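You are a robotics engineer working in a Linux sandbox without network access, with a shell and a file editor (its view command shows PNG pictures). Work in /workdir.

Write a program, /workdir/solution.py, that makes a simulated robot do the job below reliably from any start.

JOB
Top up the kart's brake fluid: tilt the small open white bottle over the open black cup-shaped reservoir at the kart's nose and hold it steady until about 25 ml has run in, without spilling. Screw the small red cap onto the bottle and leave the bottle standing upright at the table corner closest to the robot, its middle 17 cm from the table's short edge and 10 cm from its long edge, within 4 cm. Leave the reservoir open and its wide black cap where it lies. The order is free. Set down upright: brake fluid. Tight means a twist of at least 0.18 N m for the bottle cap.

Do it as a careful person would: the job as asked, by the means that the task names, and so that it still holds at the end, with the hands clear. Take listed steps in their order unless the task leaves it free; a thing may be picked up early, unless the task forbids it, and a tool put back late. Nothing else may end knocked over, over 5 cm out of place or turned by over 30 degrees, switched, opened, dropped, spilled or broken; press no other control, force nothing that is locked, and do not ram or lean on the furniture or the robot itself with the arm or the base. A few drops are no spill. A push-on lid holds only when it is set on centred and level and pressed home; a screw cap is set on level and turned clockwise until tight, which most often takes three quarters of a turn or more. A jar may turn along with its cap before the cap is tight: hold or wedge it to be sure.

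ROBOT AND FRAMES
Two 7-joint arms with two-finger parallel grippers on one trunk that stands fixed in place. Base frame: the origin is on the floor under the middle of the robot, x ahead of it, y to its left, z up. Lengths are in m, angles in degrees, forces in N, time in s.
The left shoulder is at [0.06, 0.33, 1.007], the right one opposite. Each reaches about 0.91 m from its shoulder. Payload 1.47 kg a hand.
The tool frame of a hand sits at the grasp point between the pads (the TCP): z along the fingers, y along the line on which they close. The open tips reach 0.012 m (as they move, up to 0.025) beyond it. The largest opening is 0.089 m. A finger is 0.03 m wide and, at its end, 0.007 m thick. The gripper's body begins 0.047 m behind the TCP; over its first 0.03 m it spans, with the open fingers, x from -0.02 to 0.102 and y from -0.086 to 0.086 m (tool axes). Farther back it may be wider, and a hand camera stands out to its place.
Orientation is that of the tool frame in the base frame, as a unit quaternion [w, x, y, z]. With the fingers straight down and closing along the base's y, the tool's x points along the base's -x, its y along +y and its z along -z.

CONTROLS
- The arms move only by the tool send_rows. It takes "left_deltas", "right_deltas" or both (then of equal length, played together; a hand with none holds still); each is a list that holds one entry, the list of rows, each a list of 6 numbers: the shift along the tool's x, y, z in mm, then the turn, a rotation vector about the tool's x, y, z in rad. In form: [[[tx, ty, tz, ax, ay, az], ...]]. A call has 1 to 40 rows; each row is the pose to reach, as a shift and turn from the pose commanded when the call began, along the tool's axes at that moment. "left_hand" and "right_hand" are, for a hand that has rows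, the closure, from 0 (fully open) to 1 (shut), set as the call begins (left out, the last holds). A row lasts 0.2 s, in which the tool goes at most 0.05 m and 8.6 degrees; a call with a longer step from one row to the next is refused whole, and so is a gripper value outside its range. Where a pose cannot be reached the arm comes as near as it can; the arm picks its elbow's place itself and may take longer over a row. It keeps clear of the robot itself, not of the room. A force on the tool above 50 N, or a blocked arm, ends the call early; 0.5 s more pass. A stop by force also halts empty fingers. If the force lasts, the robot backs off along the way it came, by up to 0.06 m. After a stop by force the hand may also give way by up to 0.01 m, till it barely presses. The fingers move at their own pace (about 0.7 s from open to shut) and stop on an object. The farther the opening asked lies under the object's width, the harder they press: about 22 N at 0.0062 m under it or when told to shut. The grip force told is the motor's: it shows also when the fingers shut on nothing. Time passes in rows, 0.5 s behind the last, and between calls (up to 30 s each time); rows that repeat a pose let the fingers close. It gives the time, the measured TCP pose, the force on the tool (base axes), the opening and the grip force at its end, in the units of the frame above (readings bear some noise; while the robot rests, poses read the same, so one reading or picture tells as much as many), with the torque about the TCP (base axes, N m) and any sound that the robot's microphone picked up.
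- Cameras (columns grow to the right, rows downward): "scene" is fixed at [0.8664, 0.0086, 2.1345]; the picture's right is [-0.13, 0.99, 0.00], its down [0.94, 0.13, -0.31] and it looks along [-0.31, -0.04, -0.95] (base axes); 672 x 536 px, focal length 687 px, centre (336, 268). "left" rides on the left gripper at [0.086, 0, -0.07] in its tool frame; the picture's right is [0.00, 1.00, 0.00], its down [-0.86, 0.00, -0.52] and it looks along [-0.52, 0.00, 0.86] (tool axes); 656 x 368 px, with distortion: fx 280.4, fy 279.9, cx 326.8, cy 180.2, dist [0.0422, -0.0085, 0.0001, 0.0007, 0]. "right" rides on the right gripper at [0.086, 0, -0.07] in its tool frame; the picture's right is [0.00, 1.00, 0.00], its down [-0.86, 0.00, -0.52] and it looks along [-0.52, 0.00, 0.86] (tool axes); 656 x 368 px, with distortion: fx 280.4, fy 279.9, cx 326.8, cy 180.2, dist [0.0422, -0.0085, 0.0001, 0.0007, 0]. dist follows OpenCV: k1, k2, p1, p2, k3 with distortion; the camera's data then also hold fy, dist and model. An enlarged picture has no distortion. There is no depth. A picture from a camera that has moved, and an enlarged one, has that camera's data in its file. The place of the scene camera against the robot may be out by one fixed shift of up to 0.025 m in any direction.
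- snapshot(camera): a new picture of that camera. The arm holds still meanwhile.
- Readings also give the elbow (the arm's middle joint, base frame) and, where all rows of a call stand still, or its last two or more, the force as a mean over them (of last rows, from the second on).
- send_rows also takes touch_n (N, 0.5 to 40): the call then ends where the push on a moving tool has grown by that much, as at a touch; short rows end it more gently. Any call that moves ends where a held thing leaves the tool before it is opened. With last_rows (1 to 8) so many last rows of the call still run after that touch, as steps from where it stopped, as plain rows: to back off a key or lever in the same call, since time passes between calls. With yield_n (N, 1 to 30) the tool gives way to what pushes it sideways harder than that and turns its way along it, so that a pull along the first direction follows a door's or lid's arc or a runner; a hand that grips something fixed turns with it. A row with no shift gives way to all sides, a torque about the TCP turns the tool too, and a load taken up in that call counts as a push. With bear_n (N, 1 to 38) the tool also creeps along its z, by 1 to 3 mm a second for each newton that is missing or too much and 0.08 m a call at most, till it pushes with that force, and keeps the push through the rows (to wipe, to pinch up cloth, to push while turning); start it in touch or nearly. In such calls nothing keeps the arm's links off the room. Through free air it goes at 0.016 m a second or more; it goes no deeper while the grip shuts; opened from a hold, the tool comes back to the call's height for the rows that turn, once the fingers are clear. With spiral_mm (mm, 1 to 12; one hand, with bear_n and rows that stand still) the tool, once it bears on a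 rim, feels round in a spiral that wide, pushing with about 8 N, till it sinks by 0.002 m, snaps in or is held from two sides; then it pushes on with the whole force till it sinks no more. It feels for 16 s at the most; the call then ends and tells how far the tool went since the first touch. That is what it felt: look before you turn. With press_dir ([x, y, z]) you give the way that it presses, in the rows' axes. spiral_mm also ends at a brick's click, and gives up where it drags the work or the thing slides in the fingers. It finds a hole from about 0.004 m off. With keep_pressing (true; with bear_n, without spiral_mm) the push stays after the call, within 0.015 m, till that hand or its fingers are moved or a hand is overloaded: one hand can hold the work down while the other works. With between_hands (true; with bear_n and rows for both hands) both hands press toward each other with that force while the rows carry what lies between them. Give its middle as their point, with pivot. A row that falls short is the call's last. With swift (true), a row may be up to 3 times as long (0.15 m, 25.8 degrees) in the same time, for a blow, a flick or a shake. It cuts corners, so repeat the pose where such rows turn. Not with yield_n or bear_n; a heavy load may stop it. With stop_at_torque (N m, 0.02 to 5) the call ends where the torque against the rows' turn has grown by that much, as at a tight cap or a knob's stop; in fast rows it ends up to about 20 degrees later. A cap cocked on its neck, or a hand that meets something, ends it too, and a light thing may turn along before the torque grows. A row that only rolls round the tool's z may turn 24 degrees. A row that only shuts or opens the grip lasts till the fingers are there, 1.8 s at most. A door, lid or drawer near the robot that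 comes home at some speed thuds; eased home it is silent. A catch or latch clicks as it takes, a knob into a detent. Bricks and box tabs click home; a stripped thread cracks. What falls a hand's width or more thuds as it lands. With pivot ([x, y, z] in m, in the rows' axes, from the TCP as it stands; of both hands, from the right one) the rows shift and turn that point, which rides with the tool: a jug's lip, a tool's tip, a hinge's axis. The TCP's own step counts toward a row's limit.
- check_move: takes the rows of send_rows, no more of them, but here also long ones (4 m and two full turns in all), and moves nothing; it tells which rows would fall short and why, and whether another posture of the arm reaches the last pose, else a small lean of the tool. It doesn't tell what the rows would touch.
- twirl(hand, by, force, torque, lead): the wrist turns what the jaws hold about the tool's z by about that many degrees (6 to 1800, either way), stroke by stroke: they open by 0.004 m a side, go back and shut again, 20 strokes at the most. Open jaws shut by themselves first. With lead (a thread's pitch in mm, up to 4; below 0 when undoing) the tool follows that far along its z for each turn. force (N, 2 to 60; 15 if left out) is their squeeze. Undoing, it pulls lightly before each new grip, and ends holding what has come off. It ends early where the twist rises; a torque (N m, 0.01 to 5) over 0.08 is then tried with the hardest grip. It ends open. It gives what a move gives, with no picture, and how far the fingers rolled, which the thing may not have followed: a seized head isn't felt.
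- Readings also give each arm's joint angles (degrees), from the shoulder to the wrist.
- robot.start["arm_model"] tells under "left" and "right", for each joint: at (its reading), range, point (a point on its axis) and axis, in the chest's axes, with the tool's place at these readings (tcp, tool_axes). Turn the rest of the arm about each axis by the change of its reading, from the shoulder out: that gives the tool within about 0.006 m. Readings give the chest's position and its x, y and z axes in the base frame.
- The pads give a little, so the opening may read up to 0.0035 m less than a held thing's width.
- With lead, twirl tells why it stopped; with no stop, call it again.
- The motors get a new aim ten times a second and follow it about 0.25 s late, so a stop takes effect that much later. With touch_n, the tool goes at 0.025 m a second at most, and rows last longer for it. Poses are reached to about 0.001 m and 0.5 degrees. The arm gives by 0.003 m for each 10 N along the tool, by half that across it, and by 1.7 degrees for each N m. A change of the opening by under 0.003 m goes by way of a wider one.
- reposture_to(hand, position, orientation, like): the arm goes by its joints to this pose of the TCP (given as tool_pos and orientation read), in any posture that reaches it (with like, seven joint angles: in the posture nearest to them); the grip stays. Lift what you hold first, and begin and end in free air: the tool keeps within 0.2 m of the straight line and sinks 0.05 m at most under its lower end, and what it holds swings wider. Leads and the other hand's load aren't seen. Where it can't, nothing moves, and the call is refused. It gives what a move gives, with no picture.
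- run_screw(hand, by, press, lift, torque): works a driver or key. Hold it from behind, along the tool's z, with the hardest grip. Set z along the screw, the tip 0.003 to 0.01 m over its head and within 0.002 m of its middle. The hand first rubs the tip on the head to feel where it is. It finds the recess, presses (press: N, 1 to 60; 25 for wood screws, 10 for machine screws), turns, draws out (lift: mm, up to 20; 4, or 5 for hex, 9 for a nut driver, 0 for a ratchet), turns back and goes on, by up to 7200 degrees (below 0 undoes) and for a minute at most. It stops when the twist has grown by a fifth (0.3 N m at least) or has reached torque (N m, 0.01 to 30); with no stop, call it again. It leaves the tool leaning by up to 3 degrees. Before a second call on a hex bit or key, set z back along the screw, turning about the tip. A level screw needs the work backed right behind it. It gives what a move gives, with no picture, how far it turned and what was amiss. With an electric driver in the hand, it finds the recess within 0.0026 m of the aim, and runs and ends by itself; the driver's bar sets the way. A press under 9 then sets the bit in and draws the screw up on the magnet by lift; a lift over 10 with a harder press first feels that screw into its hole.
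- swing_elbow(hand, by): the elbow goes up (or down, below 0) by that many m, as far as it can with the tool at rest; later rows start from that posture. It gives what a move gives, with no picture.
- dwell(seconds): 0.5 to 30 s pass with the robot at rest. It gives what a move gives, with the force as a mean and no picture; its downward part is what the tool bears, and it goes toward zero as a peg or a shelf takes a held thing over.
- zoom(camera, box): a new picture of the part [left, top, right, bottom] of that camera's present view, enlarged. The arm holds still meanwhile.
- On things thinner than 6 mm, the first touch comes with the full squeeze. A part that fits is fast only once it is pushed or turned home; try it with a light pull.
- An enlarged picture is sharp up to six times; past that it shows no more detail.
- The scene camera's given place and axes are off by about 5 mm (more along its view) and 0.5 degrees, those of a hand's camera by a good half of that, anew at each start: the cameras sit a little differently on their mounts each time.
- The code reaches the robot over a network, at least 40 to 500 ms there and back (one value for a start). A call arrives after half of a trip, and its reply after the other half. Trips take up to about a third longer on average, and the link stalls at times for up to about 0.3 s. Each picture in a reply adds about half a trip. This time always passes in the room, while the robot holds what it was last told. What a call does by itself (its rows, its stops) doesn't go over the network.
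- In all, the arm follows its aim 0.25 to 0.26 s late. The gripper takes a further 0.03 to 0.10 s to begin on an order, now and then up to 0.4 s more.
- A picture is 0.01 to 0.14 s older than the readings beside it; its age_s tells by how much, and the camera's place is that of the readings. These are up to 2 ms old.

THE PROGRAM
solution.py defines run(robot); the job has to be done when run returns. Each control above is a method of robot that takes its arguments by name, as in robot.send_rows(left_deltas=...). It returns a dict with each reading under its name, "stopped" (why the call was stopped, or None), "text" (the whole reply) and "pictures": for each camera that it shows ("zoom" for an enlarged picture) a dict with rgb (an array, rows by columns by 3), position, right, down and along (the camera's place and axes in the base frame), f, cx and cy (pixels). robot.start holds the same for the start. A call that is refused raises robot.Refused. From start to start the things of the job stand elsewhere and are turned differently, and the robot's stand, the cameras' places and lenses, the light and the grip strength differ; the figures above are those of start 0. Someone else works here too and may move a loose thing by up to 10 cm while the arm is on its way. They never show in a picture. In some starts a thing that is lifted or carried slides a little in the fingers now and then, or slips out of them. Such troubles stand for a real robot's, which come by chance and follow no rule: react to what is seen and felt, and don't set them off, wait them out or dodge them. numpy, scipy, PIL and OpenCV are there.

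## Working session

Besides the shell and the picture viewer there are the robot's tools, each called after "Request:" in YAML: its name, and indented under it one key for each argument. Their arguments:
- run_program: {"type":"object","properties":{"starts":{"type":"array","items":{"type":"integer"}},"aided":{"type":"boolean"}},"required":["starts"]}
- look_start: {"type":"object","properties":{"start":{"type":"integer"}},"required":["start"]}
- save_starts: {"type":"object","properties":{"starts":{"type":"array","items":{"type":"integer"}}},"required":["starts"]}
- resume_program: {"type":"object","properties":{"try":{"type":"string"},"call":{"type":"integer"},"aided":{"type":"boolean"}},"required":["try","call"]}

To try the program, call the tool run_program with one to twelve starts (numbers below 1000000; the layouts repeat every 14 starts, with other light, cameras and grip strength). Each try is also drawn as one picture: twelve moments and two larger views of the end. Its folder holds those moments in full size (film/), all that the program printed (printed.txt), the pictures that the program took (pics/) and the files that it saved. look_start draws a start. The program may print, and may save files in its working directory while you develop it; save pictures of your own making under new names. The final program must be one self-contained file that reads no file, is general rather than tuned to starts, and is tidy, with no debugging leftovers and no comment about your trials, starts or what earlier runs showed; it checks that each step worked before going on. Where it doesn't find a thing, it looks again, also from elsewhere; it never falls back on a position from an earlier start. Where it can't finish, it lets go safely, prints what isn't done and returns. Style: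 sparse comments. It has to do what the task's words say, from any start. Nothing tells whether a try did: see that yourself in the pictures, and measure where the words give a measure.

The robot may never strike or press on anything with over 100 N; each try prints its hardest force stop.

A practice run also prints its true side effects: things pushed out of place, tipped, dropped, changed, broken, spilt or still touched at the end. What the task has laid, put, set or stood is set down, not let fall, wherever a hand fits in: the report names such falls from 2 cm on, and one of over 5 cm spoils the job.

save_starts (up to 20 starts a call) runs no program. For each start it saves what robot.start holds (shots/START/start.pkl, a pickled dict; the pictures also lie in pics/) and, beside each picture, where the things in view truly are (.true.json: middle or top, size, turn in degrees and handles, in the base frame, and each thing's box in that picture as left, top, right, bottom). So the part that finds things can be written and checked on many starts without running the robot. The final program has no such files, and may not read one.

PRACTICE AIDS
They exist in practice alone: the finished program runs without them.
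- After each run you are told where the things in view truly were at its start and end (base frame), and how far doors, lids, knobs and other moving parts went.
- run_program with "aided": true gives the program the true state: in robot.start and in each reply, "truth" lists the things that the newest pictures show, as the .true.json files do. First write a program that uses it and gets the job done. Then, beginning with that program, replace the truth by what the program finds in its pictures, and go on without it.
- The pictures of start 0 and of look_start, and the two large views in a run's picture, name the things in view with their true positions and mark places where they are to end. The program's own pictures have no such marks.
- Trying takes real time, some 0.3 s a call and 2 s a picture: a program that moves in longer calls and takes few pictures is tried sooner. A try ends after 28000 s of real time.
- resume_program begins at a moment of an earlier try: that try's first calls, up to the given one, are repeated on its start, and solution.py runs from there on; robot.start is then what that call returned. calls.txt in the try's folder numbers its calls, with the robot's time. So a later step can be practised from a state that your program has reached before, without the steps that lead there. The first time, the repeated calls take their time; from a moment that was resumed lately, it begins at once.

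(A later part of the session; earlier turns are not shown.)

View /workdir/view/scenes_a.png

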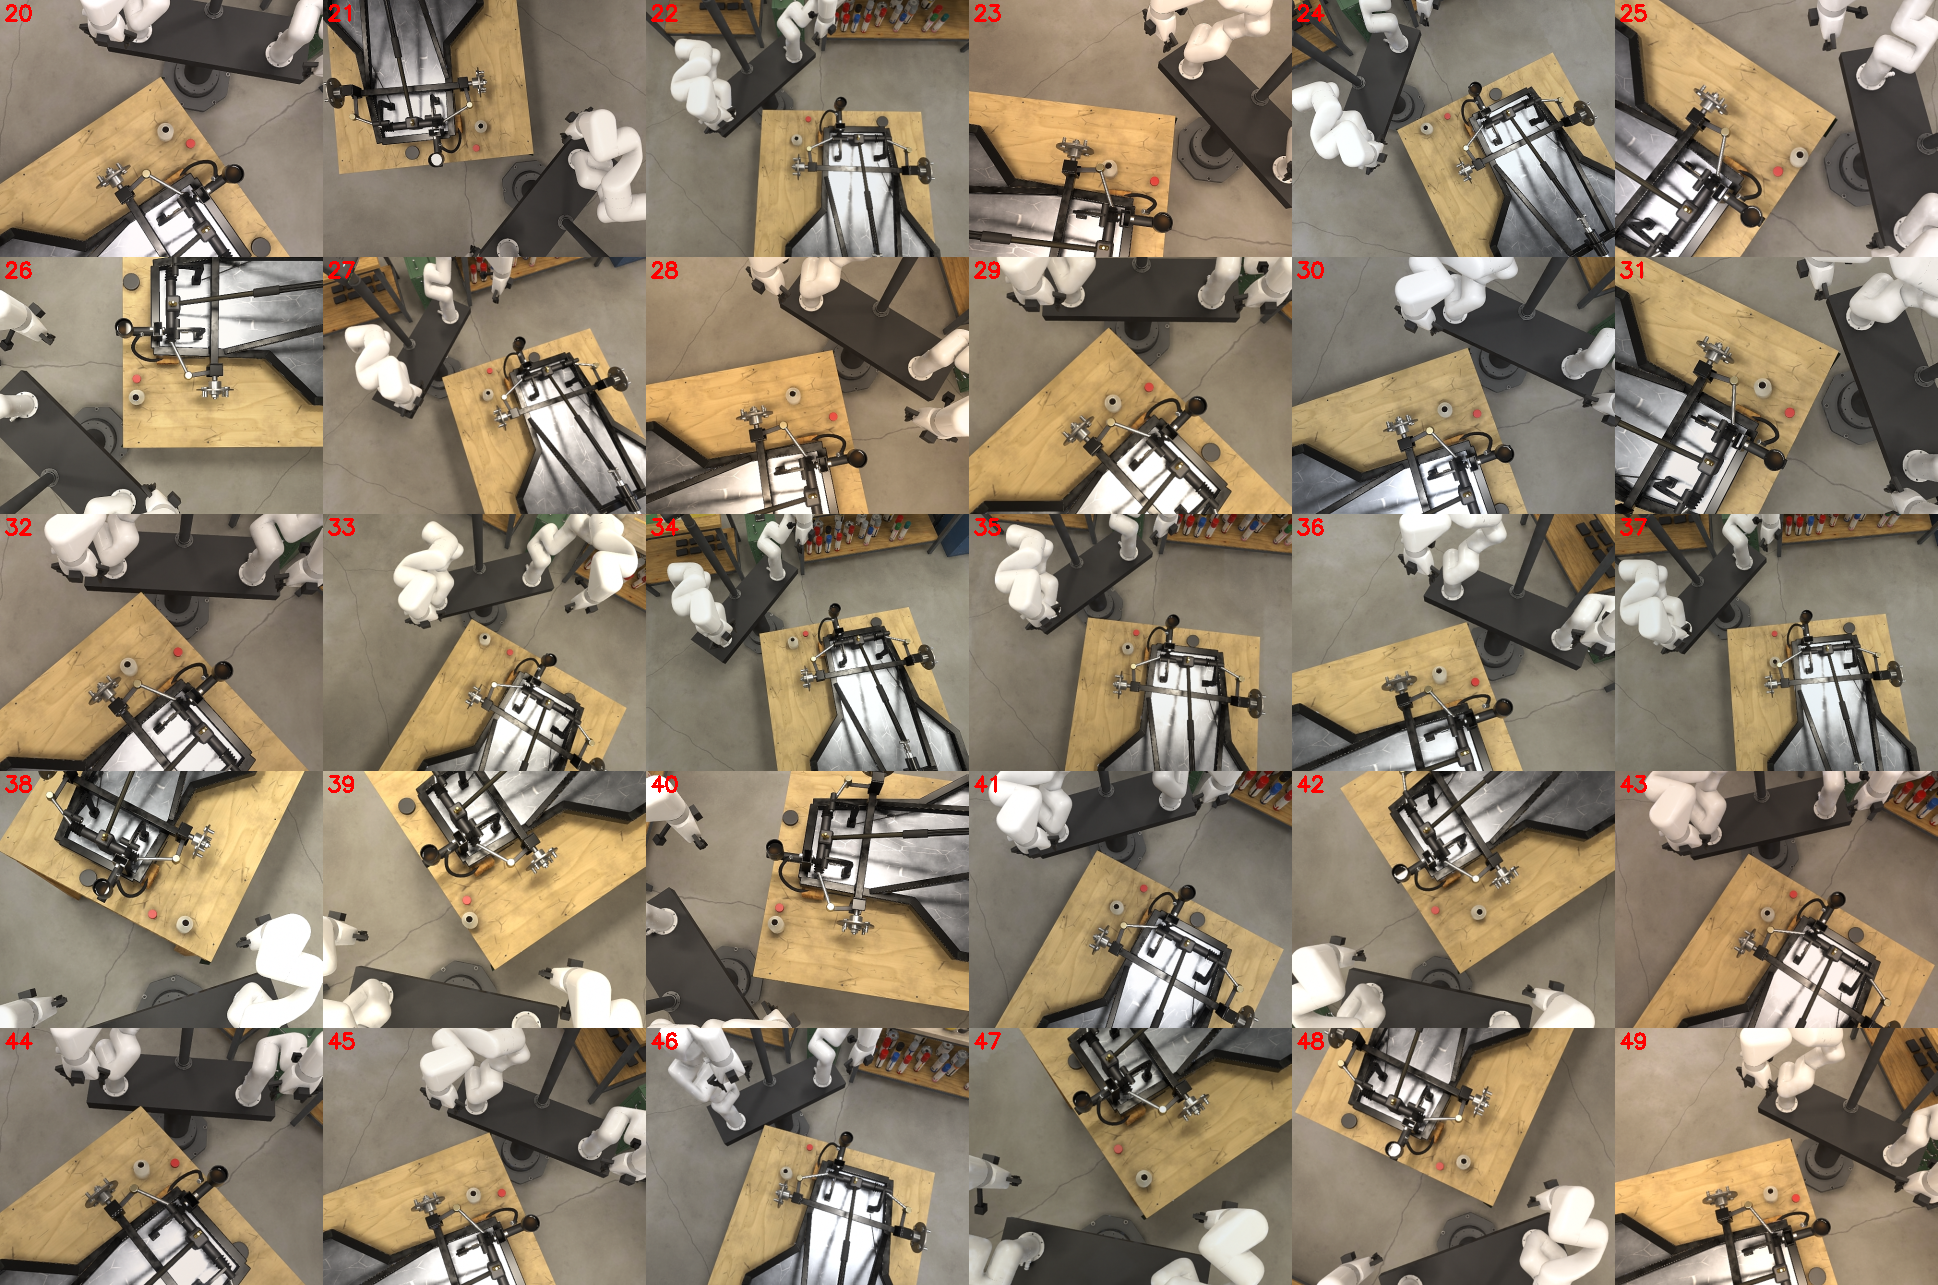

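View /workdir/view/scenes_b.png

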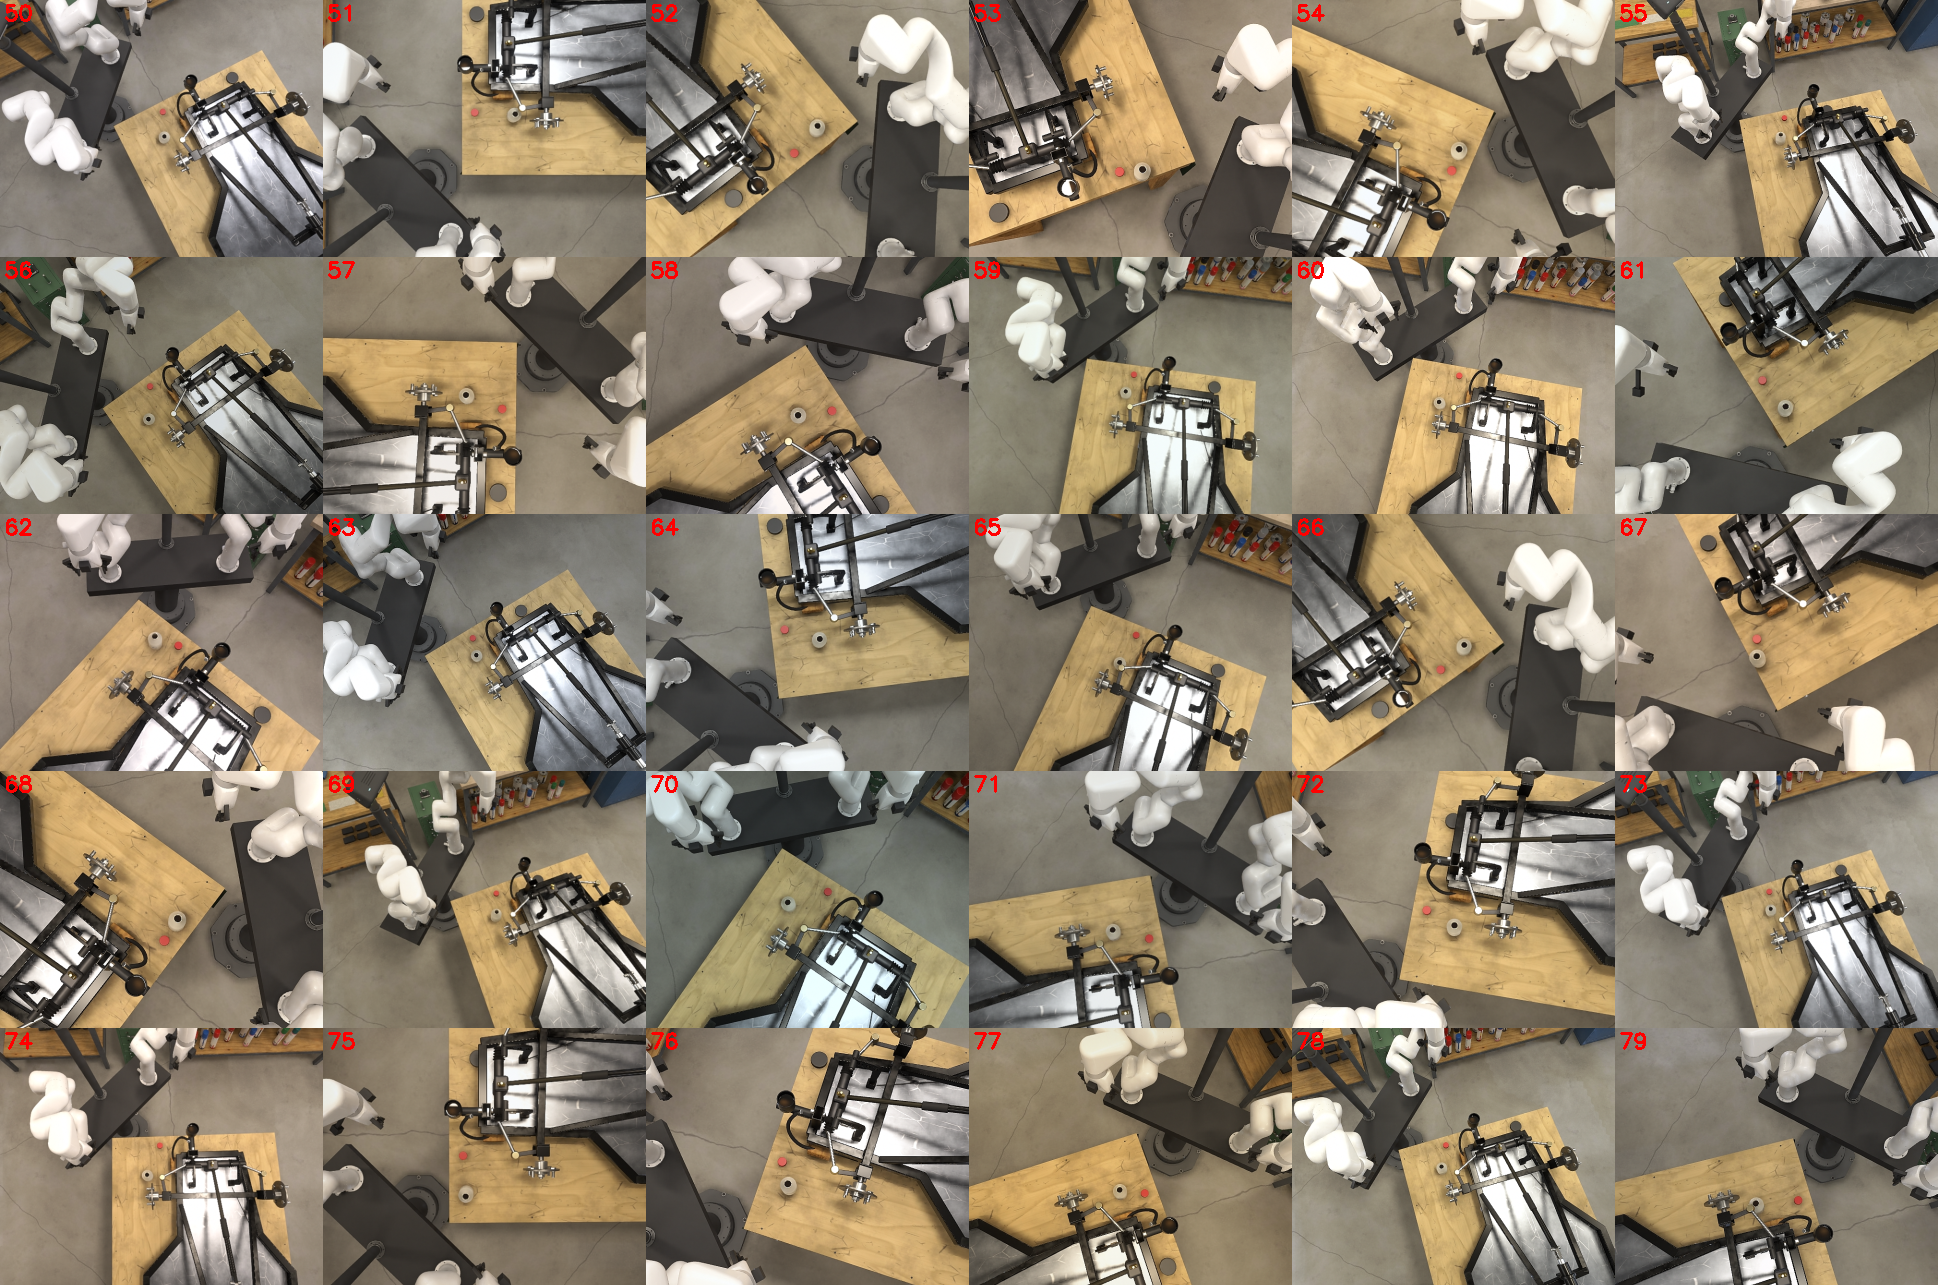

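```bash
cd /workdir; ls; ls dev runs; cat dev/lib0.py; cat dev/kinpart.py; cat dev/vis.py; cat dev/mont.py
```

```text
dev
pics
runs
shots
solution.py
start0
view
dev:
e1.py
e2.py
e3.py
e4.py
e5.py
e6.py
e7.py
k1.py
k2.py
k3.py
k4.py
kin.py
kinpart.py
lib0.py
mont.py
vis.py

runs:
002_start9
003_start0
004_start0
005_start0
006_start0
007_start0
008_start0
009_start0
010_start0
import numpy as np, cv2, pickle
from scipy.spatial.transform import Rotation as Rot
np.set_printoptions(precision=4,suppress=True,linewidth=160)
UP=np.array([0,0,1.])
def unit(v): v=np.asarray(v,float); return v/np.linalg.norm(v)
def heading(a): a=np.radians(a); return np.array([np.cos(a),np.sin(a),0.])
def turn(axis,deg): return Rot.from_rotvec(unit(axis)*np.radians(deg)).as_matrix()
def side_R(yaw,pitch=0):
    p=np.radians(pitch); h=heading(yaw)
    z=h*np.cos(p)-UP*np.sin(p); x=h*np.sin(p)+UP*np.cos(p)
    return np.array([x,np.cross(z,x),z]).T
def quat(R): x,y,z,w=Rot.from_matrix(R).as_quat(); return [float(w),float(x),float(y),float(z)]
class Rig:
    def __init__(s,robot):
        s.robot=robot; s.last=dict(robot.start); s.n=0; s.aim={}
        for h in ('left','right'): s.aim[h]=s.pose(h)
    def call(s,name,**k):
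        r=getattr(s.robot,name)(**k); s.last.update(r); s.n+=1
        if r.get('stopped'): print('  STOP',name,r['stopped'])
        odd=[l for l in r['text'].split('\n') if not l.startswith(('left_','right_','t:','chest','stopped')) and 'joints allow' not in l and 'times;' not in l and l!='taken']
        if odd: print('  TEXT',name,odd)
        return r
    def pose(s,h):
        w,x,y,z=s.last[h+'_orientation']
        return np.array(s.last[h+'_tool_pos']),Rot.from_quat([x,y,z,w]).as_matrix()
    def rows(s,h,poses,**k):
        for i in range(0,len(poses),40):
            p0,R0=s.aim[h]; part=poses[i:i+40]
            rows=[[float(v) for v in np.r_[R0.T@(p-p0)*1000,Rot.from_matrix(R0.T@R).as_rotvec()]] for p,R in part]
            r=s.call('send_rows',**{h+'_deltas':[rows]},**k)
            s.aim[h]=s.pose(h) if r['stopped'] else part[-1]
            if r['stopped']: break
        return r
    def line(s,a,b,step=0.03,deg=6,ease=True):
        (p0,R0),(p1,R1)=a,b
        w=Rot.from_matrix(R0.T@R1).as_rotvec()
        n=max(np.linalg.norm(p1-p0)/step,np.degrees(np.linalg.norm(w))/deg)
        n=max(1,int(np.ceil(n*(1.5 if ease else 1))))
        t=np.arange(1,n+1)/n
        if ease: t=t*t*(3-2*t)
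        return [(p0+(p1-p0)*u,R0@Rot.from_rotvec(w*u).as_matrix()) for u in t]
    def go(s,h,p,R=None,step=0.03,deg=6,**k):
        R=s.aim[h][1] if R is None else R
        r=s.rows(h,s.line(s.aim[h],(np.array(p,float),R),step,deg),**k)
        s.report(h,p,R); return r
    def report(s,h,p,R):
        q,Q=s.pose(h)
        print(s.n,'t',s.last['t'],h,'to',np.array(p),'err',((q-p)*1000).round(1),np.degrees(Rot.from_matrix(Q@R.T).as_rotvec()).round(2),'q',s.last[h+'_joint angles'],'el',s.last[h+'_elbow'],'F',s.last[h+'_force'],'op',s.last[h+'_opening'],s.last[h+'_grip_force'])
    def repost(s,h,p,R,like=None):
        k=dict(like=like) if like else {}
        r=s.call('reposture_to',hand=h,position=[float(v) for v in p],orientation=quat(R),**k)
        s.aim[h]=(np.array(p,float),R); s.report(h,p,R); return r
    def grip(s,h,c,n=1):
        r=s.rows(h,[s.aim[h]]*n,**{h+'_hand':c}); s.report(h,*s.aim[h]); return r
    def snap(s,c):
        r=s.call('snapshot',camera=c); return r['pictures'][c]
    def zoom(s,c,box):
        return s.call('zoom',camera=c,box=[int(v) for v in box])['pictures']['zoom']
    def weigh(s,h,t=10):
        r=s.call('dwell',seconds=t); return np.array(r[h+'_mean force'])
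    def true(s,name):
        for t in s.last['truth']:
            if t['name']==name: return t
CAM_P=np.array([0.086,0,-0.07]); CAM_A=unit([-0.5175,0,0.8557])
def look_pose(target,yaw,down,dist):
    R=side_R(yaw,down-31.17)
    return np.array(target)-R@(CAM_A*dist+CAM_P),R
def joint_go(g,h,p,R,seed,maxstep=60):
    k=Kin(START,h); q0=np.array(g.last[h+'_joint angles']); q1=k.ik(np.array(p,float),R,seed)
    print('want',q1.round())
    n=int(np.ceil(np.abs(q1-q0).max()/maxstep))
    for i in range(1,n+1):
        q=q0+(q1-q0)*i/n; pp,RR,_,_=k.fk(q)
        if i==n: pp,RR=p,R
        print('   like',q.round())
        g.repost(h,pp,RR,like=[float(v) for v in q])
def down_R(yaw):
    x=-heading(yaw); z=-UP
    return np.array([x,np.cross(z,x),z]).T
START={'arm_model': {'left': {'at': [82.81, -28.88, -52.65, 83.76, -24.6, 112.72, -156.14], 'range': [[-175.0, 175.0], [-116.0, 118.0], [-175.0, 175.0], [-3.0, 181.0], [-175.0, 175.0], [-95.0, 178.0], [-175.0, 175.0]], 'point': [[0.06, 0.33, 0.0], [0.06, 0.33, 0.0], [0.0423, 0.4704, 0.2566], [0.0872, 0.448, 0.2719], [0.3642, 0.3608, 0.4693], [0.3642, 0.3608, 0.4693], [0.4338, 0.33, 0.3723]], 'axis': [[0.0, 0.0, -1.0], [0.9921, 0.1252, 0.0], [0.0605, -0.4792, -0.8756], [0.5147, 0.7666, -0.384], [-0.8436, 0.3729, -0.3864], [0.4043, 0.9146, 0.0], [-0.0002, 0.0001, 1.0]], 'slides': [False, False, False, False, False, False, False], 'tcp': [0.4338, 0.33, 0.2225], 'tool_axes': [[-1.0, -0.0002, -0.0002], [-0.0002, 1.0, -0.0001], [0.0002, -0.0001, -1.0]]}, 'right': {'at': [-66.57, -42.38, 30.16, 98.75, 22.48, 117.63, 147.51], 'range': [[-175.0, 175.0], [-116.0, 118.0], [-175.0, 175.0], [-3.0, 181.0], [-175.0, 175.0], [-95.0, 178.0], [-175.0, 175.0]], 'point': [[0.06, -0.33, 0.0], [0.06, -0.33, 0.0], [-0.0185, -0.1488, 0.2164], [0.019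, -0.1691, 0.247], [0.2629, -0.2892, 0.4693], [0.2629, -0.2892, 0.4693], [0.327, -0.33, 0.3723]], 'axis': [[0.0, 0.0, 1.0], [0.9176, 0.3976, 0.0], [-0.268, 0.6185, 0.7387], [0.6458, 0.6843, -0.3387], [0.7474, -0.4759, 0.4636], [0.537, 0.8436, 0.0001], [-0.0001, 0.0001, -1.0]], 'slides': [False, False, False, False, False, False, False], 'tcp': [0.327, -0.33, 0.2225], 'tool_axes': [[-1.0, -0.0001, 0.0001], [-0.0001, 1.0, 0.0001], [-0.0001, 0.0001, -1.0]]}}, 'chest position': [-0.0002, -0.0, 1.0069]}
class Kin:
    def __init__(s, start, side):
        m=start['arm_model'][side]
        s.at=np.array(m['at']); s.rng=np.array(m['range'])
        o=np.array(start['chest position'])
        s.pt=np.array(m['point'])+o; s.ax=np.array(m['axis']); s.ax/=np.linalg.norm(s.ax,axis=1)[:,None]
        s.tcp=np.array(m['tcp'])+o; s.R0=np.array(m['tool_axes']).T
    def fk(s,q):
        R=np.eye(3); t=np.zeros(3); P=[];A=[]
        for p,a,d in zip(s.pt,s.ax,np.radians(np.array(q)-s.at)):
            P.append(R@p+t); A.append(R@a)
            K=np.array([[0,-a[2],a[1]],[a[2],0,-a[0]],[-a[1],a[0],0]])
            r=np.eye(3)+np.sin(d)*K+(1-np.cos(d))*K@K
            t=t+R@(p-r@p); R=R@r
        return R@s.tcp+t, R@s.R0, np.array(P), np.array(A)
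    def ik(s,p,R,q0,it=100):
        q=np.array(q0,float)
        for _ in range(it):
            x,Rx,P,A=s.fk(q)
            e=np.r_[p-x,0.3*Rot.from_matrix(R@Rx.T).as_rotvec()]
            if np.linalg.norm(e)<2e-4: return q
            J=np.vstack([np.cross(A,x-P).T,0.3*A.T])
            dq=J.T@np.linalg.solve(J@J.T+1e-4*np.eye(6),e)
            dq*=min(1,0.3/np.abs(dq).max())
            q=np.clip(q+np.degrees(dq),s.rng[:,0],s.rng[:,1])
        return None
import json, cv2, numpy as np
def load(path):
    c=json.load(open(path[:-4]+'.json'))
    for k in ('position','right','down','along','dist'):
        if k in c: c[k]=np.array(c[k],float)
    c['rgb']=cv2.imread(path)[:,:,::-1].copy(); return c
def project(c,P):
    d=np.asarray(P,float)-c['position']; z=d@c['along']
    x,y=d@c['right']/z,d@c['down']/z
    if 'dist' in c:
        k1,k2,p1,p2,k3=c['dist']; r=x*x+y*y; g=1+r*(k1+r*(k2+r*k3))
        x,y=x*g+2*p1*x*y+p2*(r+2*x*x),y*g+p1*(r+2*y*y)+2*p2*x*y
    return np.stack([c['cx']+c['f']*x,c['cy']+c.get('fy',c['f'])*y],-1)
def circle(c,r,n=90):
    a=np.linspace(0,2*np.pi,n,endpoint=False)
    return np.array(c)+r*np.c_[np.cos(a),np.sin(a),0*a]
def overlay(c,sets,scale=3,gamma=1,box=None):
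    im=(255*(c['rgb']/255.)**gamma).astype(np.uint8)[:,:,::-1]
    im=cv2.resize(im,None,fx=scale,fy=scale,interpolation=cv2.INTER_CUBIC)
    for P in sets:
        for u,v in project(c,P): cv2.circle(im,(int(u*scale),int(v*scale)),1,(0,255,0),-1)
    if box: im=im[box[1]*scale:box[3]*scale,box[0]*scale:box[2]*scale]
    return im
import sys, cv2, numpy as np, os
def mont(files,out,cols=2,scale=1.0):
    ims=[]
    for f in files:
        im=cv2.imread(f) if isinstance(f,str) else f
        if scale!=1: im=cv2.resize(im,None,fx=scale,fy=scale,interpolation=cv2.INTER_AREA if scale<1 else cv2.INTER_CUBIC)
        if isinstance(f,str): cv2.putText(im,os.path.basename(f)[:-4],(4,16),0,0.5,(0,255,255),1)
        ims.append(im)
    H=max(i.shape[0] for i in ims); W=max(i.shape[1] for i in ims)
    while len(ims)%cols: ims.append(np.zeros((1,1,3),np.uint8))
    rows=[]
    for k in range(0,len(ims),cols):
        h=max(i.shape[0] for i in ims[k:k+cols])
        rows.append(np.hstack([cv2.copyMakeBorder(i,0,h-i.shape[0],0,W-i.shape[1],0) for i in ims[k:k+cols]]))
    cv2.imwrite(out,np.vstack(rows))
if __name__=='__main__':
    mont(sys.argv[3:],'/workdir/view/m.png',int(sys.argv[1]),float(sys.argv[2]))
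```

```bash
cd /workdir; for i in 2 3 4 5 6 7; do echo "=== e$i"; cat dev/e$i.py; done; ls shots/0 shots/0/pics; cat shots/0/pics/000_scene.true.json | head -150; cat shots/0/pics/000_scene.json
```

```text
=== e2
def run(robot):
    g=Rig(robot)
    B=np.array(g.true('brake fluid bottle')['centre']); Rv=np.array(g.true('brake fluid reservoir')['centre']); Rv[2]=1.183
    joint_go(g,'left',[0.43,0.0,1.15],side_R(-25,5),[20,-10,30,135,-140,38,140])
    yaw=-20; R=side_R(yaw,5); G=np.array([B[0],B[1],0.978])
    g.go('left',G-0.12*heading(yaw)+UP*0.1,R)
    g.go('left',G-0.12*heading(yaw),R)
    g.snap('scene')
    g.go('left',G-0.06*heading(yaw),R)
    r=g.go('left',G,R,step=0.02)
    if r['stopped']: return
    g.snap('left')
    g.grip('left',1.0)
    g.snap('left')
    g.go('left',G+UP*0.01,R,step=0.01)
    g.go('left',G+UP*0.02-0.06*heading(yaw),R,step=0.02)
    print('full',g.weigh('left',30))
    g.snap('left')
    g.go('left',[0.5,-0.05,1.15],side_R(-10,5))
    g.go('left',[0.5,0.0,1.28],side_R(-5,5))
    g.go('left',[0.56,Rv[1]+0.1,1.28],side_R(15,5))
    g.snap('left')
    p,R=look_pose(Rv,60,55,0.2)
    joint_go(g,'right',p+[-0.1,-0.2,0.1],R,[-7,19,56,91,18,15,-36])
    g.go('right',p,R)
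    g.snap('right'); g.zoom('right',[252,130,402,230]); g.snap('scene')
    print('full',g.weigh('left',30))
    print(g.last['text']); print(g.last['truth'])
=== e3
PROF=[(0.014,0),(0.014,0.018),(0.03,0.038),(0.03,0.12)]
def pour_pose(Rv,yaw,a,R0,lip_t,d=0.008,gap=0.008):
    t=heading(yaw-90); T=turn(heading(yaw),a); R=T@R0
    s,c=np.sin(np.radians(a)),np.cos(np.radians(a))
    pr=np.array(PROF); h=np.linspace(0,0.12,121); r=np.interp(h,pr[:,1],pr[:,0])-0.014
    dd=-d+r*c-h*s; zz=-r*s-h*c
    m=(dd>-0.036)&(dd<0.036)
    z=gap-zz[m].min()
    lip=Rv-d*t+UP*z
    return lip-R@lip_t,R
def run(robot):
    g=Rig(robot)
    Rv=np.array([0.63,0.226,1.181])
    p,R=look_pose(Rv,65,52,0.3)
    g.go('right',p,R)
    yaw=15; R0=side_R(yaw,5)
    lip_t=R0.T@(UP*0.062+heading(yaw-90)*0.014)
    p,R=pour_pose(Rv,yaw,30,R0,lip_t)
    g.go('left',p+UP*0.01,R)
    g.rows('left',[pour_pose(Rv,yaw,a,R0,lip_t) for a in np.arange(30,55.1,2.5)])
    w0=np.mean([g.weigh('left',30) for i in range(2)],0); print('w0',w0)
    g.snap('right'); g.snap('left'); g.zoom('right',[272,140,382,210]); g.snap('scene')
    a0=55
    for a in np.arange(58,100,3):
        g.rows('left',[pour_pose(Rv,yaw,b,R0,lip_t) for b in np.linspace(a0,a,5)[1:]]); a0=a
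        g.report('left',*g.aim['left'])
        g.zoom('right',[272,140,382,210])
        w=g.weigh('left',15); print(a,'w',w,'poured',(w-w0)[2]/0.00981)
        if (w-w0)[2]>0.05: g.zoom('right',[272,140,382,210]); g.snap('left')
        if (w-w0)[2]>0.22: break
    g.rows('left',[pour_pose(Rv,yaw,b,R0,lip_t) for b in np.linspace(a0,40,12)[1:]])
    w=np.mean([g.weigh('left',30) for i in range(2)],0); print('end',w,(w-w0)[2]/0.00981)
    g.zoom('right',[272,140,382,210])
    print(g.last['truth'])
=== e4
def run(robot):
    g=Rig(robot)
    goal=np.array([0.472,-0.118,0.978]); C=np.array([0.53,0.092,0.948])
    R=side_R(-30,5)
    g.go('left',goal+UP*0.012,R)
    r=g.go('left',goal-UP*0.006,R,step=0.002,touch_n=3.0)
    print(r['text'])
    g.grip('left',0.0)
    g.go('left',goal-0.1*heading(-30),R)
    g.go('left',goal-0.1*heading(-30)+UP*0.2,R)
    g.go('left',[0.42,0.35,1.2],side_R(10,5))
    for yaw in (0,):
        Rr=down_R(yaw)
        g.go('right',[0.45,-0.1,1.2],Rr)
        g.go('right',C+UP*0.15,Rr)
        g.snap('right')
        g.go('right',C+UP*0.04,Rr,right_hand=0.3)
        g.snap('right'); g.snap('scene')
        r=g.go('right',C,Rr,step=0.01,touch_n=5)
        g.grip('right',1.0)
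        g.snap('right')
        g.go('right',C+UP*0.17,Rr)
        g.snap('right')
        g.go('right',[0.42,-0.3,1.15],Rr)
    g.go('left',goal-0.1*heading(-30)+UP*0.2,R)
    g.go('left',goal-0.1*heading(-30),R)
    B=np.array(g.true('brake fluid bottle')['centre']); print(B)
    G=np.r_[B[:2],0.972]
    g.go('left',G,R,step=0.02)
    g.grip('left',1.0)
    g.snap('left')
    Rr=down_R(45)
    g.go('right',np.r_[B[:2],1.15],Rr)
    g.snap('right'); g.snap('left')
    g.go('right',np.r_[B[:2],1.075],Rr)
    g.snap('right'); g.snap('left'); g.snap('scene')
    print(g.last['text'])
=== e5
def run(robot):
    g=Rig(robot)
    goal=np.array([0.471,-0.117,0.972]); C=np.array([0.53,0.092,0.948])
    R=side_R(-30,5)
    Rr=down_R(-15)
    joint_go(g,'right',[0.45,-0.2,1.15],Rr,[20,-3,10,90,0,93,-135],maxstep=100)
    g.go('right',[0.49,0.05,1.09],Rr,step=0.045)
    g.go('right',C+UP*0.06,Rr,right_hand=0.3)
    g.snap('right'); g.snap('scene')
    r=g.go('right',C,Rr,step=0.02)
    g.grip('right',1.0)
    g.snap('right')
    g.go('right',[0.50,0.06,1.05],Rr)
    g.go('right',[0.47,-0.1,1.13],down_R(-60),step=0.045,deg=8)
    g.go('right',[0.52,-0.27,1.13],down_R(-120),step=0.045,deg=8)
    g.go('left',goal-0.1*heading(-30)+UP*0.2,R,step=0.045)
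    g.go('left',goal-0.1*heading(-30),R,step=0.045)
    g.go('left',goal,R,step=0.02)
    g.grip('left',1.0)
    g.snap('left')
    Rr=down_R(-120)
    g.go('right',np.r_[goal[:2],1.12],Rr)
    g.snap('right')
    g.go('right',np.r_[goal[:2],1.075],Rr)
    g.snap('right'); g.snap('left'); g.snap('scene')
    print(g.last['text'])
=== e6
def run(robot):
    g=Rig(robot)
    xy=np.array([0.4715,-0.117])
    Rr=down_R(150)
    g.go('right',np.r_[xy,1.074],Rr,deg=8)
    g.snap('left')
    r=g.go('right',np.r_[xy,1.045],Rr,step=0.003,touch_n=4)
    g.snap('left'); print([t for t in g.last['truth'] if 'cap' in t['name'] or 'bottle' in t['name']])
    r=g.rows('right',[g.aim['right']]*4,bear_n=6); g.report('right',*g.aim['right'])
    print(r['text'])
    r=g.call('twirl',hand='right',by=720,force=15,torque=0.3,lead=3)
    print(r['text'])
    g.aim['right']=g.pose('right')
    g.snap('left'); g.snap('right'); print([t for t in g.last['truth'] if 'cap' in t['name'] or 'bottle' in t['name']])
=== e7
def run(robot):
    g=Rig(robot)
    xy=np.array([0.4715,-0.117])
    def st(tag):
        L=g.last; c=g.true('bottle cap'); b=g.true('brake fluid bottle')
        print(tag,'t',L['t'],'z',L['right_tool_pos'],'J7',L['right_joint angles'][6],'F',L['right_force'],'T',L['right_wrist_torque'],'TL',L['left_wrist_torque'],'op',L['right_opening'],L['left_opening'],'cap',c['centre'],c['yaw'],c['tilt'],'b',b['yaw'])
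    Rr=down_R(150)
    g.go('right',np.r_[xy,1.074],Rr,deg=8)
    p,R=g.pose('right')
    g.go('right',np.r_[2*xy-p[:2],1.073],Rr)
    g.snap('left'); st('hover')
    r=g.go('right',np.r_[g.aim['right'][0][:2],1.045],Rr,step=0.004,touch_n=4); st('touch')
    r=g.rows('right',[g.aim['right']]*2,bear_n=8,spiral_mm=3); st('spiral'); print(r['text'][-400:])
    g.aim['right']=g.pose('right')
    g.snap('left')
    print(robot.check_move(right_deltas=[[[0,0,3,0,0,-a] for a in np.radians(np.arange(20,230,20))]])['text'])
    def roll(deg,step,**k):
        p,R=g.aim['right']; n=int(np.ceil(abs(deg)/step))
        for i in range(0,n,7):
            r=g.rows('right',[(g.aim['right'][0],R@turn([0,0,1],deg*j/n)) for j in range(i+1,min(n,i+7)+1)],**k)
            if r['stopped']: break
        return r
    roll(105,20,stop_at_torque=0.15); st('s1')
    g.grip('right',0.45)
    roll(-240,23); st('back')
    g.go('right',np.r_[g.pose('right')[0][:2],1.055])
    g.grip('right',1.0); st('grip')
    for i in range(6):
        r=roll(40,14,stop_at_torque=0.12); st('s2')
        if r['stopped']: break
    for i in range(8):
        r=roll(4,2); st('fine')
        if abs(g.last['right_wrist_torque'][2])>0.45: break
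    g.snap('left')
shots/0:
pics
start.pkl

shots/0/pics:
000_left.json
000_left.png
000_left.true.json
000_right.json
000_right.png
000_right.true.json
000_scene.json
000_scene.png
000_scene.true.json
{"time_s": 0.0, "things": [{"name": "brake fluid bottle", "centre": [0.556, -0.091, 0.98], "size": [0.06, 0.059, 0.12], "yaw": 40.0, "tilt": 0, "foot_top_z": [0.92, 1.04], "box": [284, 278, 320, 323]}, {"name": "brake fluid reservoir", "centre": [0.63, 0.226, 1.152], "size": [0.06, 0.06, 0.062], "yaw": -45.0, "tilt": 0, "foot_top_z": [1.121, 1.183], "box": [482, 319, 534, 368]}, {"name": "build table front strip", "top": [0.651, -0.297, 0.92], "size": [0.6, 0.16], "yaw": -45.0}, {"name": "bottle cap", "centre": [0.53, 0.092, 0.929], "size": [0.035, 0.035, 0.018], "yaw": -45.0, "tilt": 0, "foot_top_z": [0.92, 0.938], "box": [396, 295, 417, 316]}, {"name": "near tie rod", "centre": [0.701, 0.021, 1.074], "moves": "turns", "axis": [0.0, 0.0, 1.0], "pivot": [0.725, 0.088, 1.07], "now": -0.0, "shut_open": [-20.0, 20.0], "box": [323, 361, 403, 403]}, {"name": "near front hub", "centre": [0.708, -0.152, 1.09], "handles": [[0.721, -0.191, 1.127]], "moves": "turns", "axis": [-0.71, -0.71, 0.0], "pivot": [0.709, -0.151, 1.09], "now": -0.0, "shut_open": [0.0, 360.0], "box": [205, 333, 282, 399]}]}{"position": [0.8664, 0.0086, 2.1345], "right": [-0.1336, 0.991, 0.0], "down": [0.9417, 0.1269, -0.3116], "along": [-0.3088, -0.0416, -0.9502], "f": 686.6, "cx": 336.0, "cy": 268.0, "age_s": 0.103}
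```

View /workdir/start0/pics/000_scene.png

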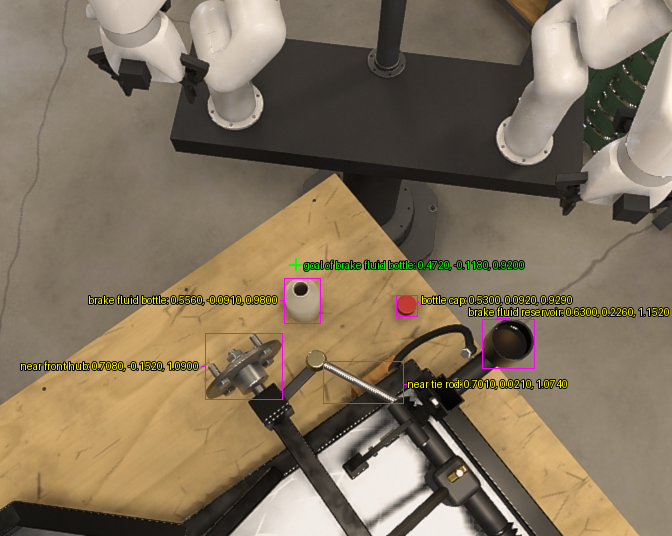

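```bash
cd /workdir; python3 dev/mont.py 4 0.6 $(for i in $(seq 0 15); do echo shots/$i/pics/000_scene.png; done)
```

```text
(no output)
```

View /workdir/view/m.png

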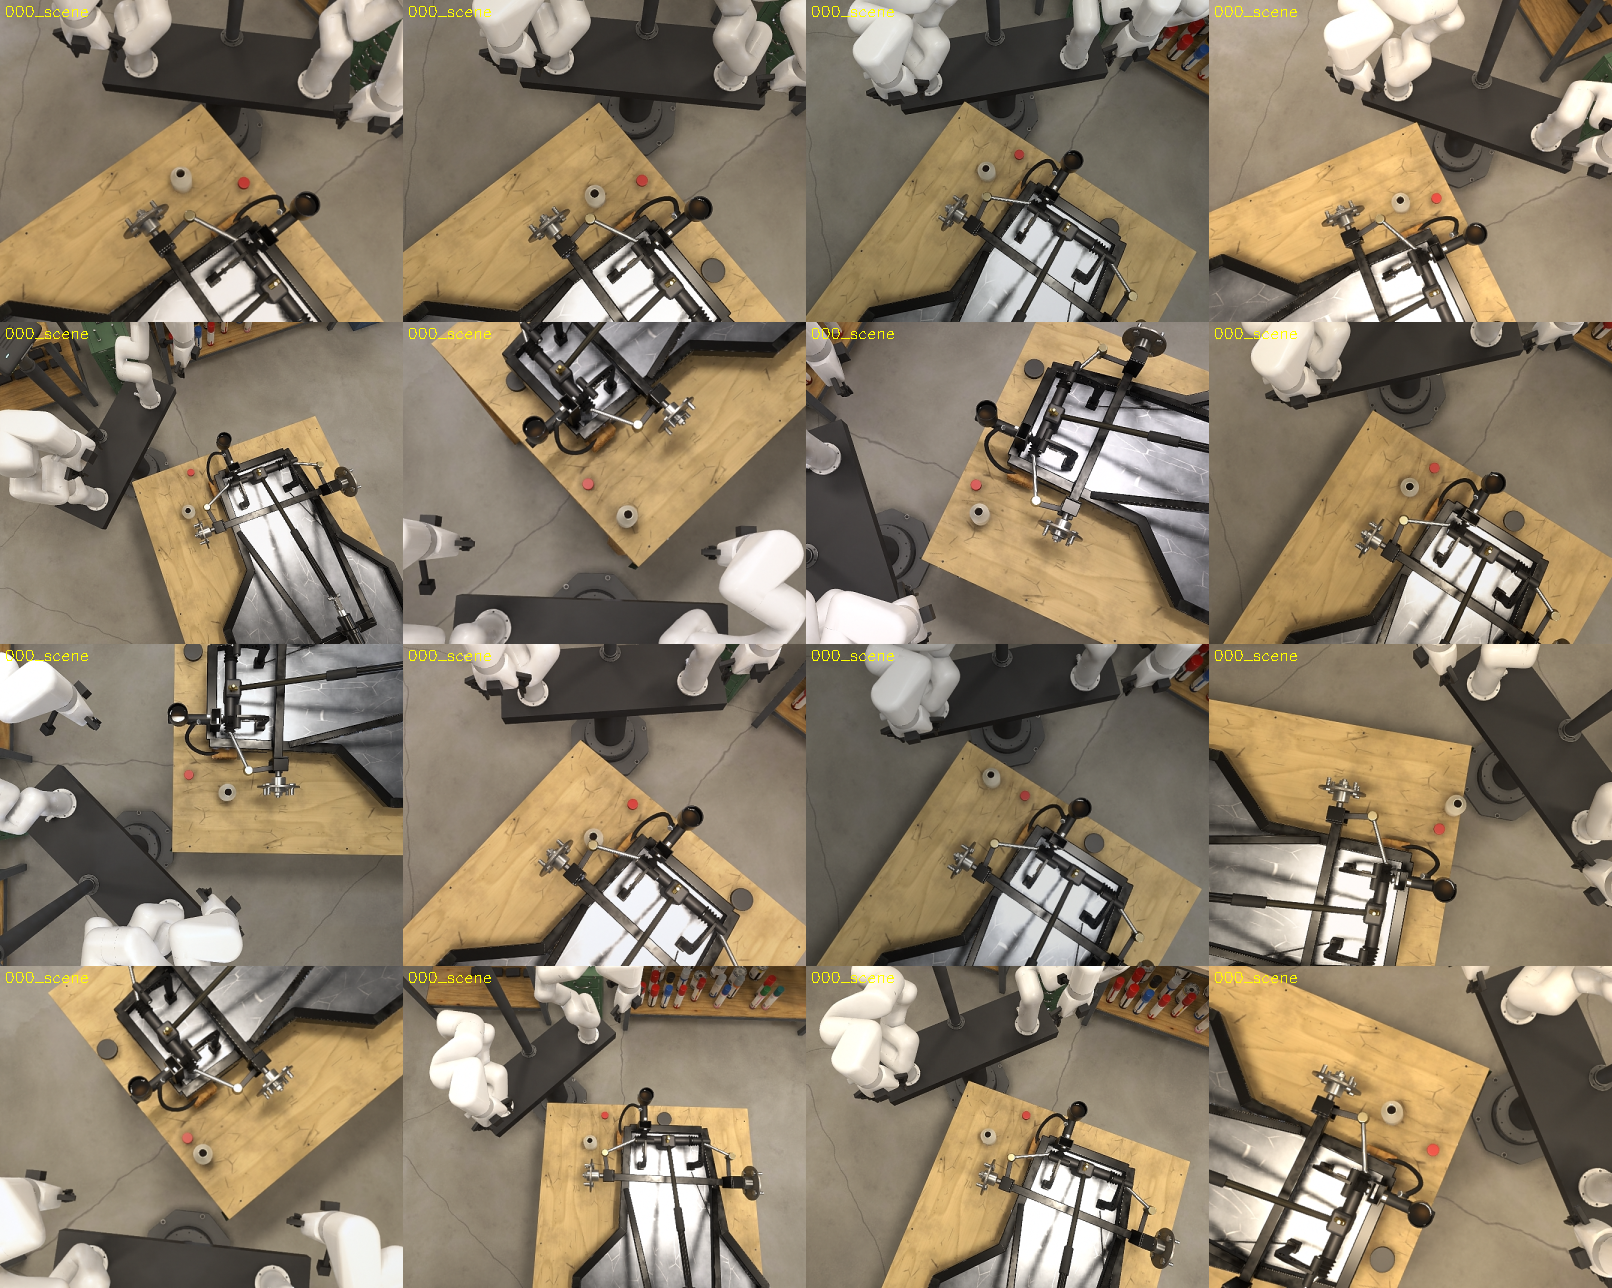

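```bash
cd /workdir; ls runs/004_start0/pics runs/005_start0/pics runs/008_start0/pics runs/009_start0/pics runs/010_start0/pics | grep png | tr '\n' ' '; python3 dev/mont.py 2 1 runs/004_start0/pics/008_left.png runs/004_start0/pics/012_left.png runs/005_start0/pics/014_left.png runs/005_start0/pics/027_left.png runs/008_start0/pics/040_right.png runs/008_start0/pics/044_right.png runs/008_start0/pics/058_right.png runs/008_start0/pics/060_right.png
```

```text
000_left.png 000_right.png 000_scene.png 008_left.png 009_zoom.png 010_scene.png 012_left.png 020_left.png 022_left.png 032_left.png 035_left.png 000_left.png 000_right.png 000_scene.png 011_scene.png 014_left.png 017_left.png 022_left.png 027_left.png 035_right.png 036_zoom.png 037_scene.png 040_right.png 041_scene.png 044_right.png 055_left.png 058_right.png 060_right.png 061_left.png 062_scene.png 064_left.png 066_left.png 069_left.png 073_left.png 074_right.png 065_left.png 069_left.png 073_left.png 096_left.png 
```

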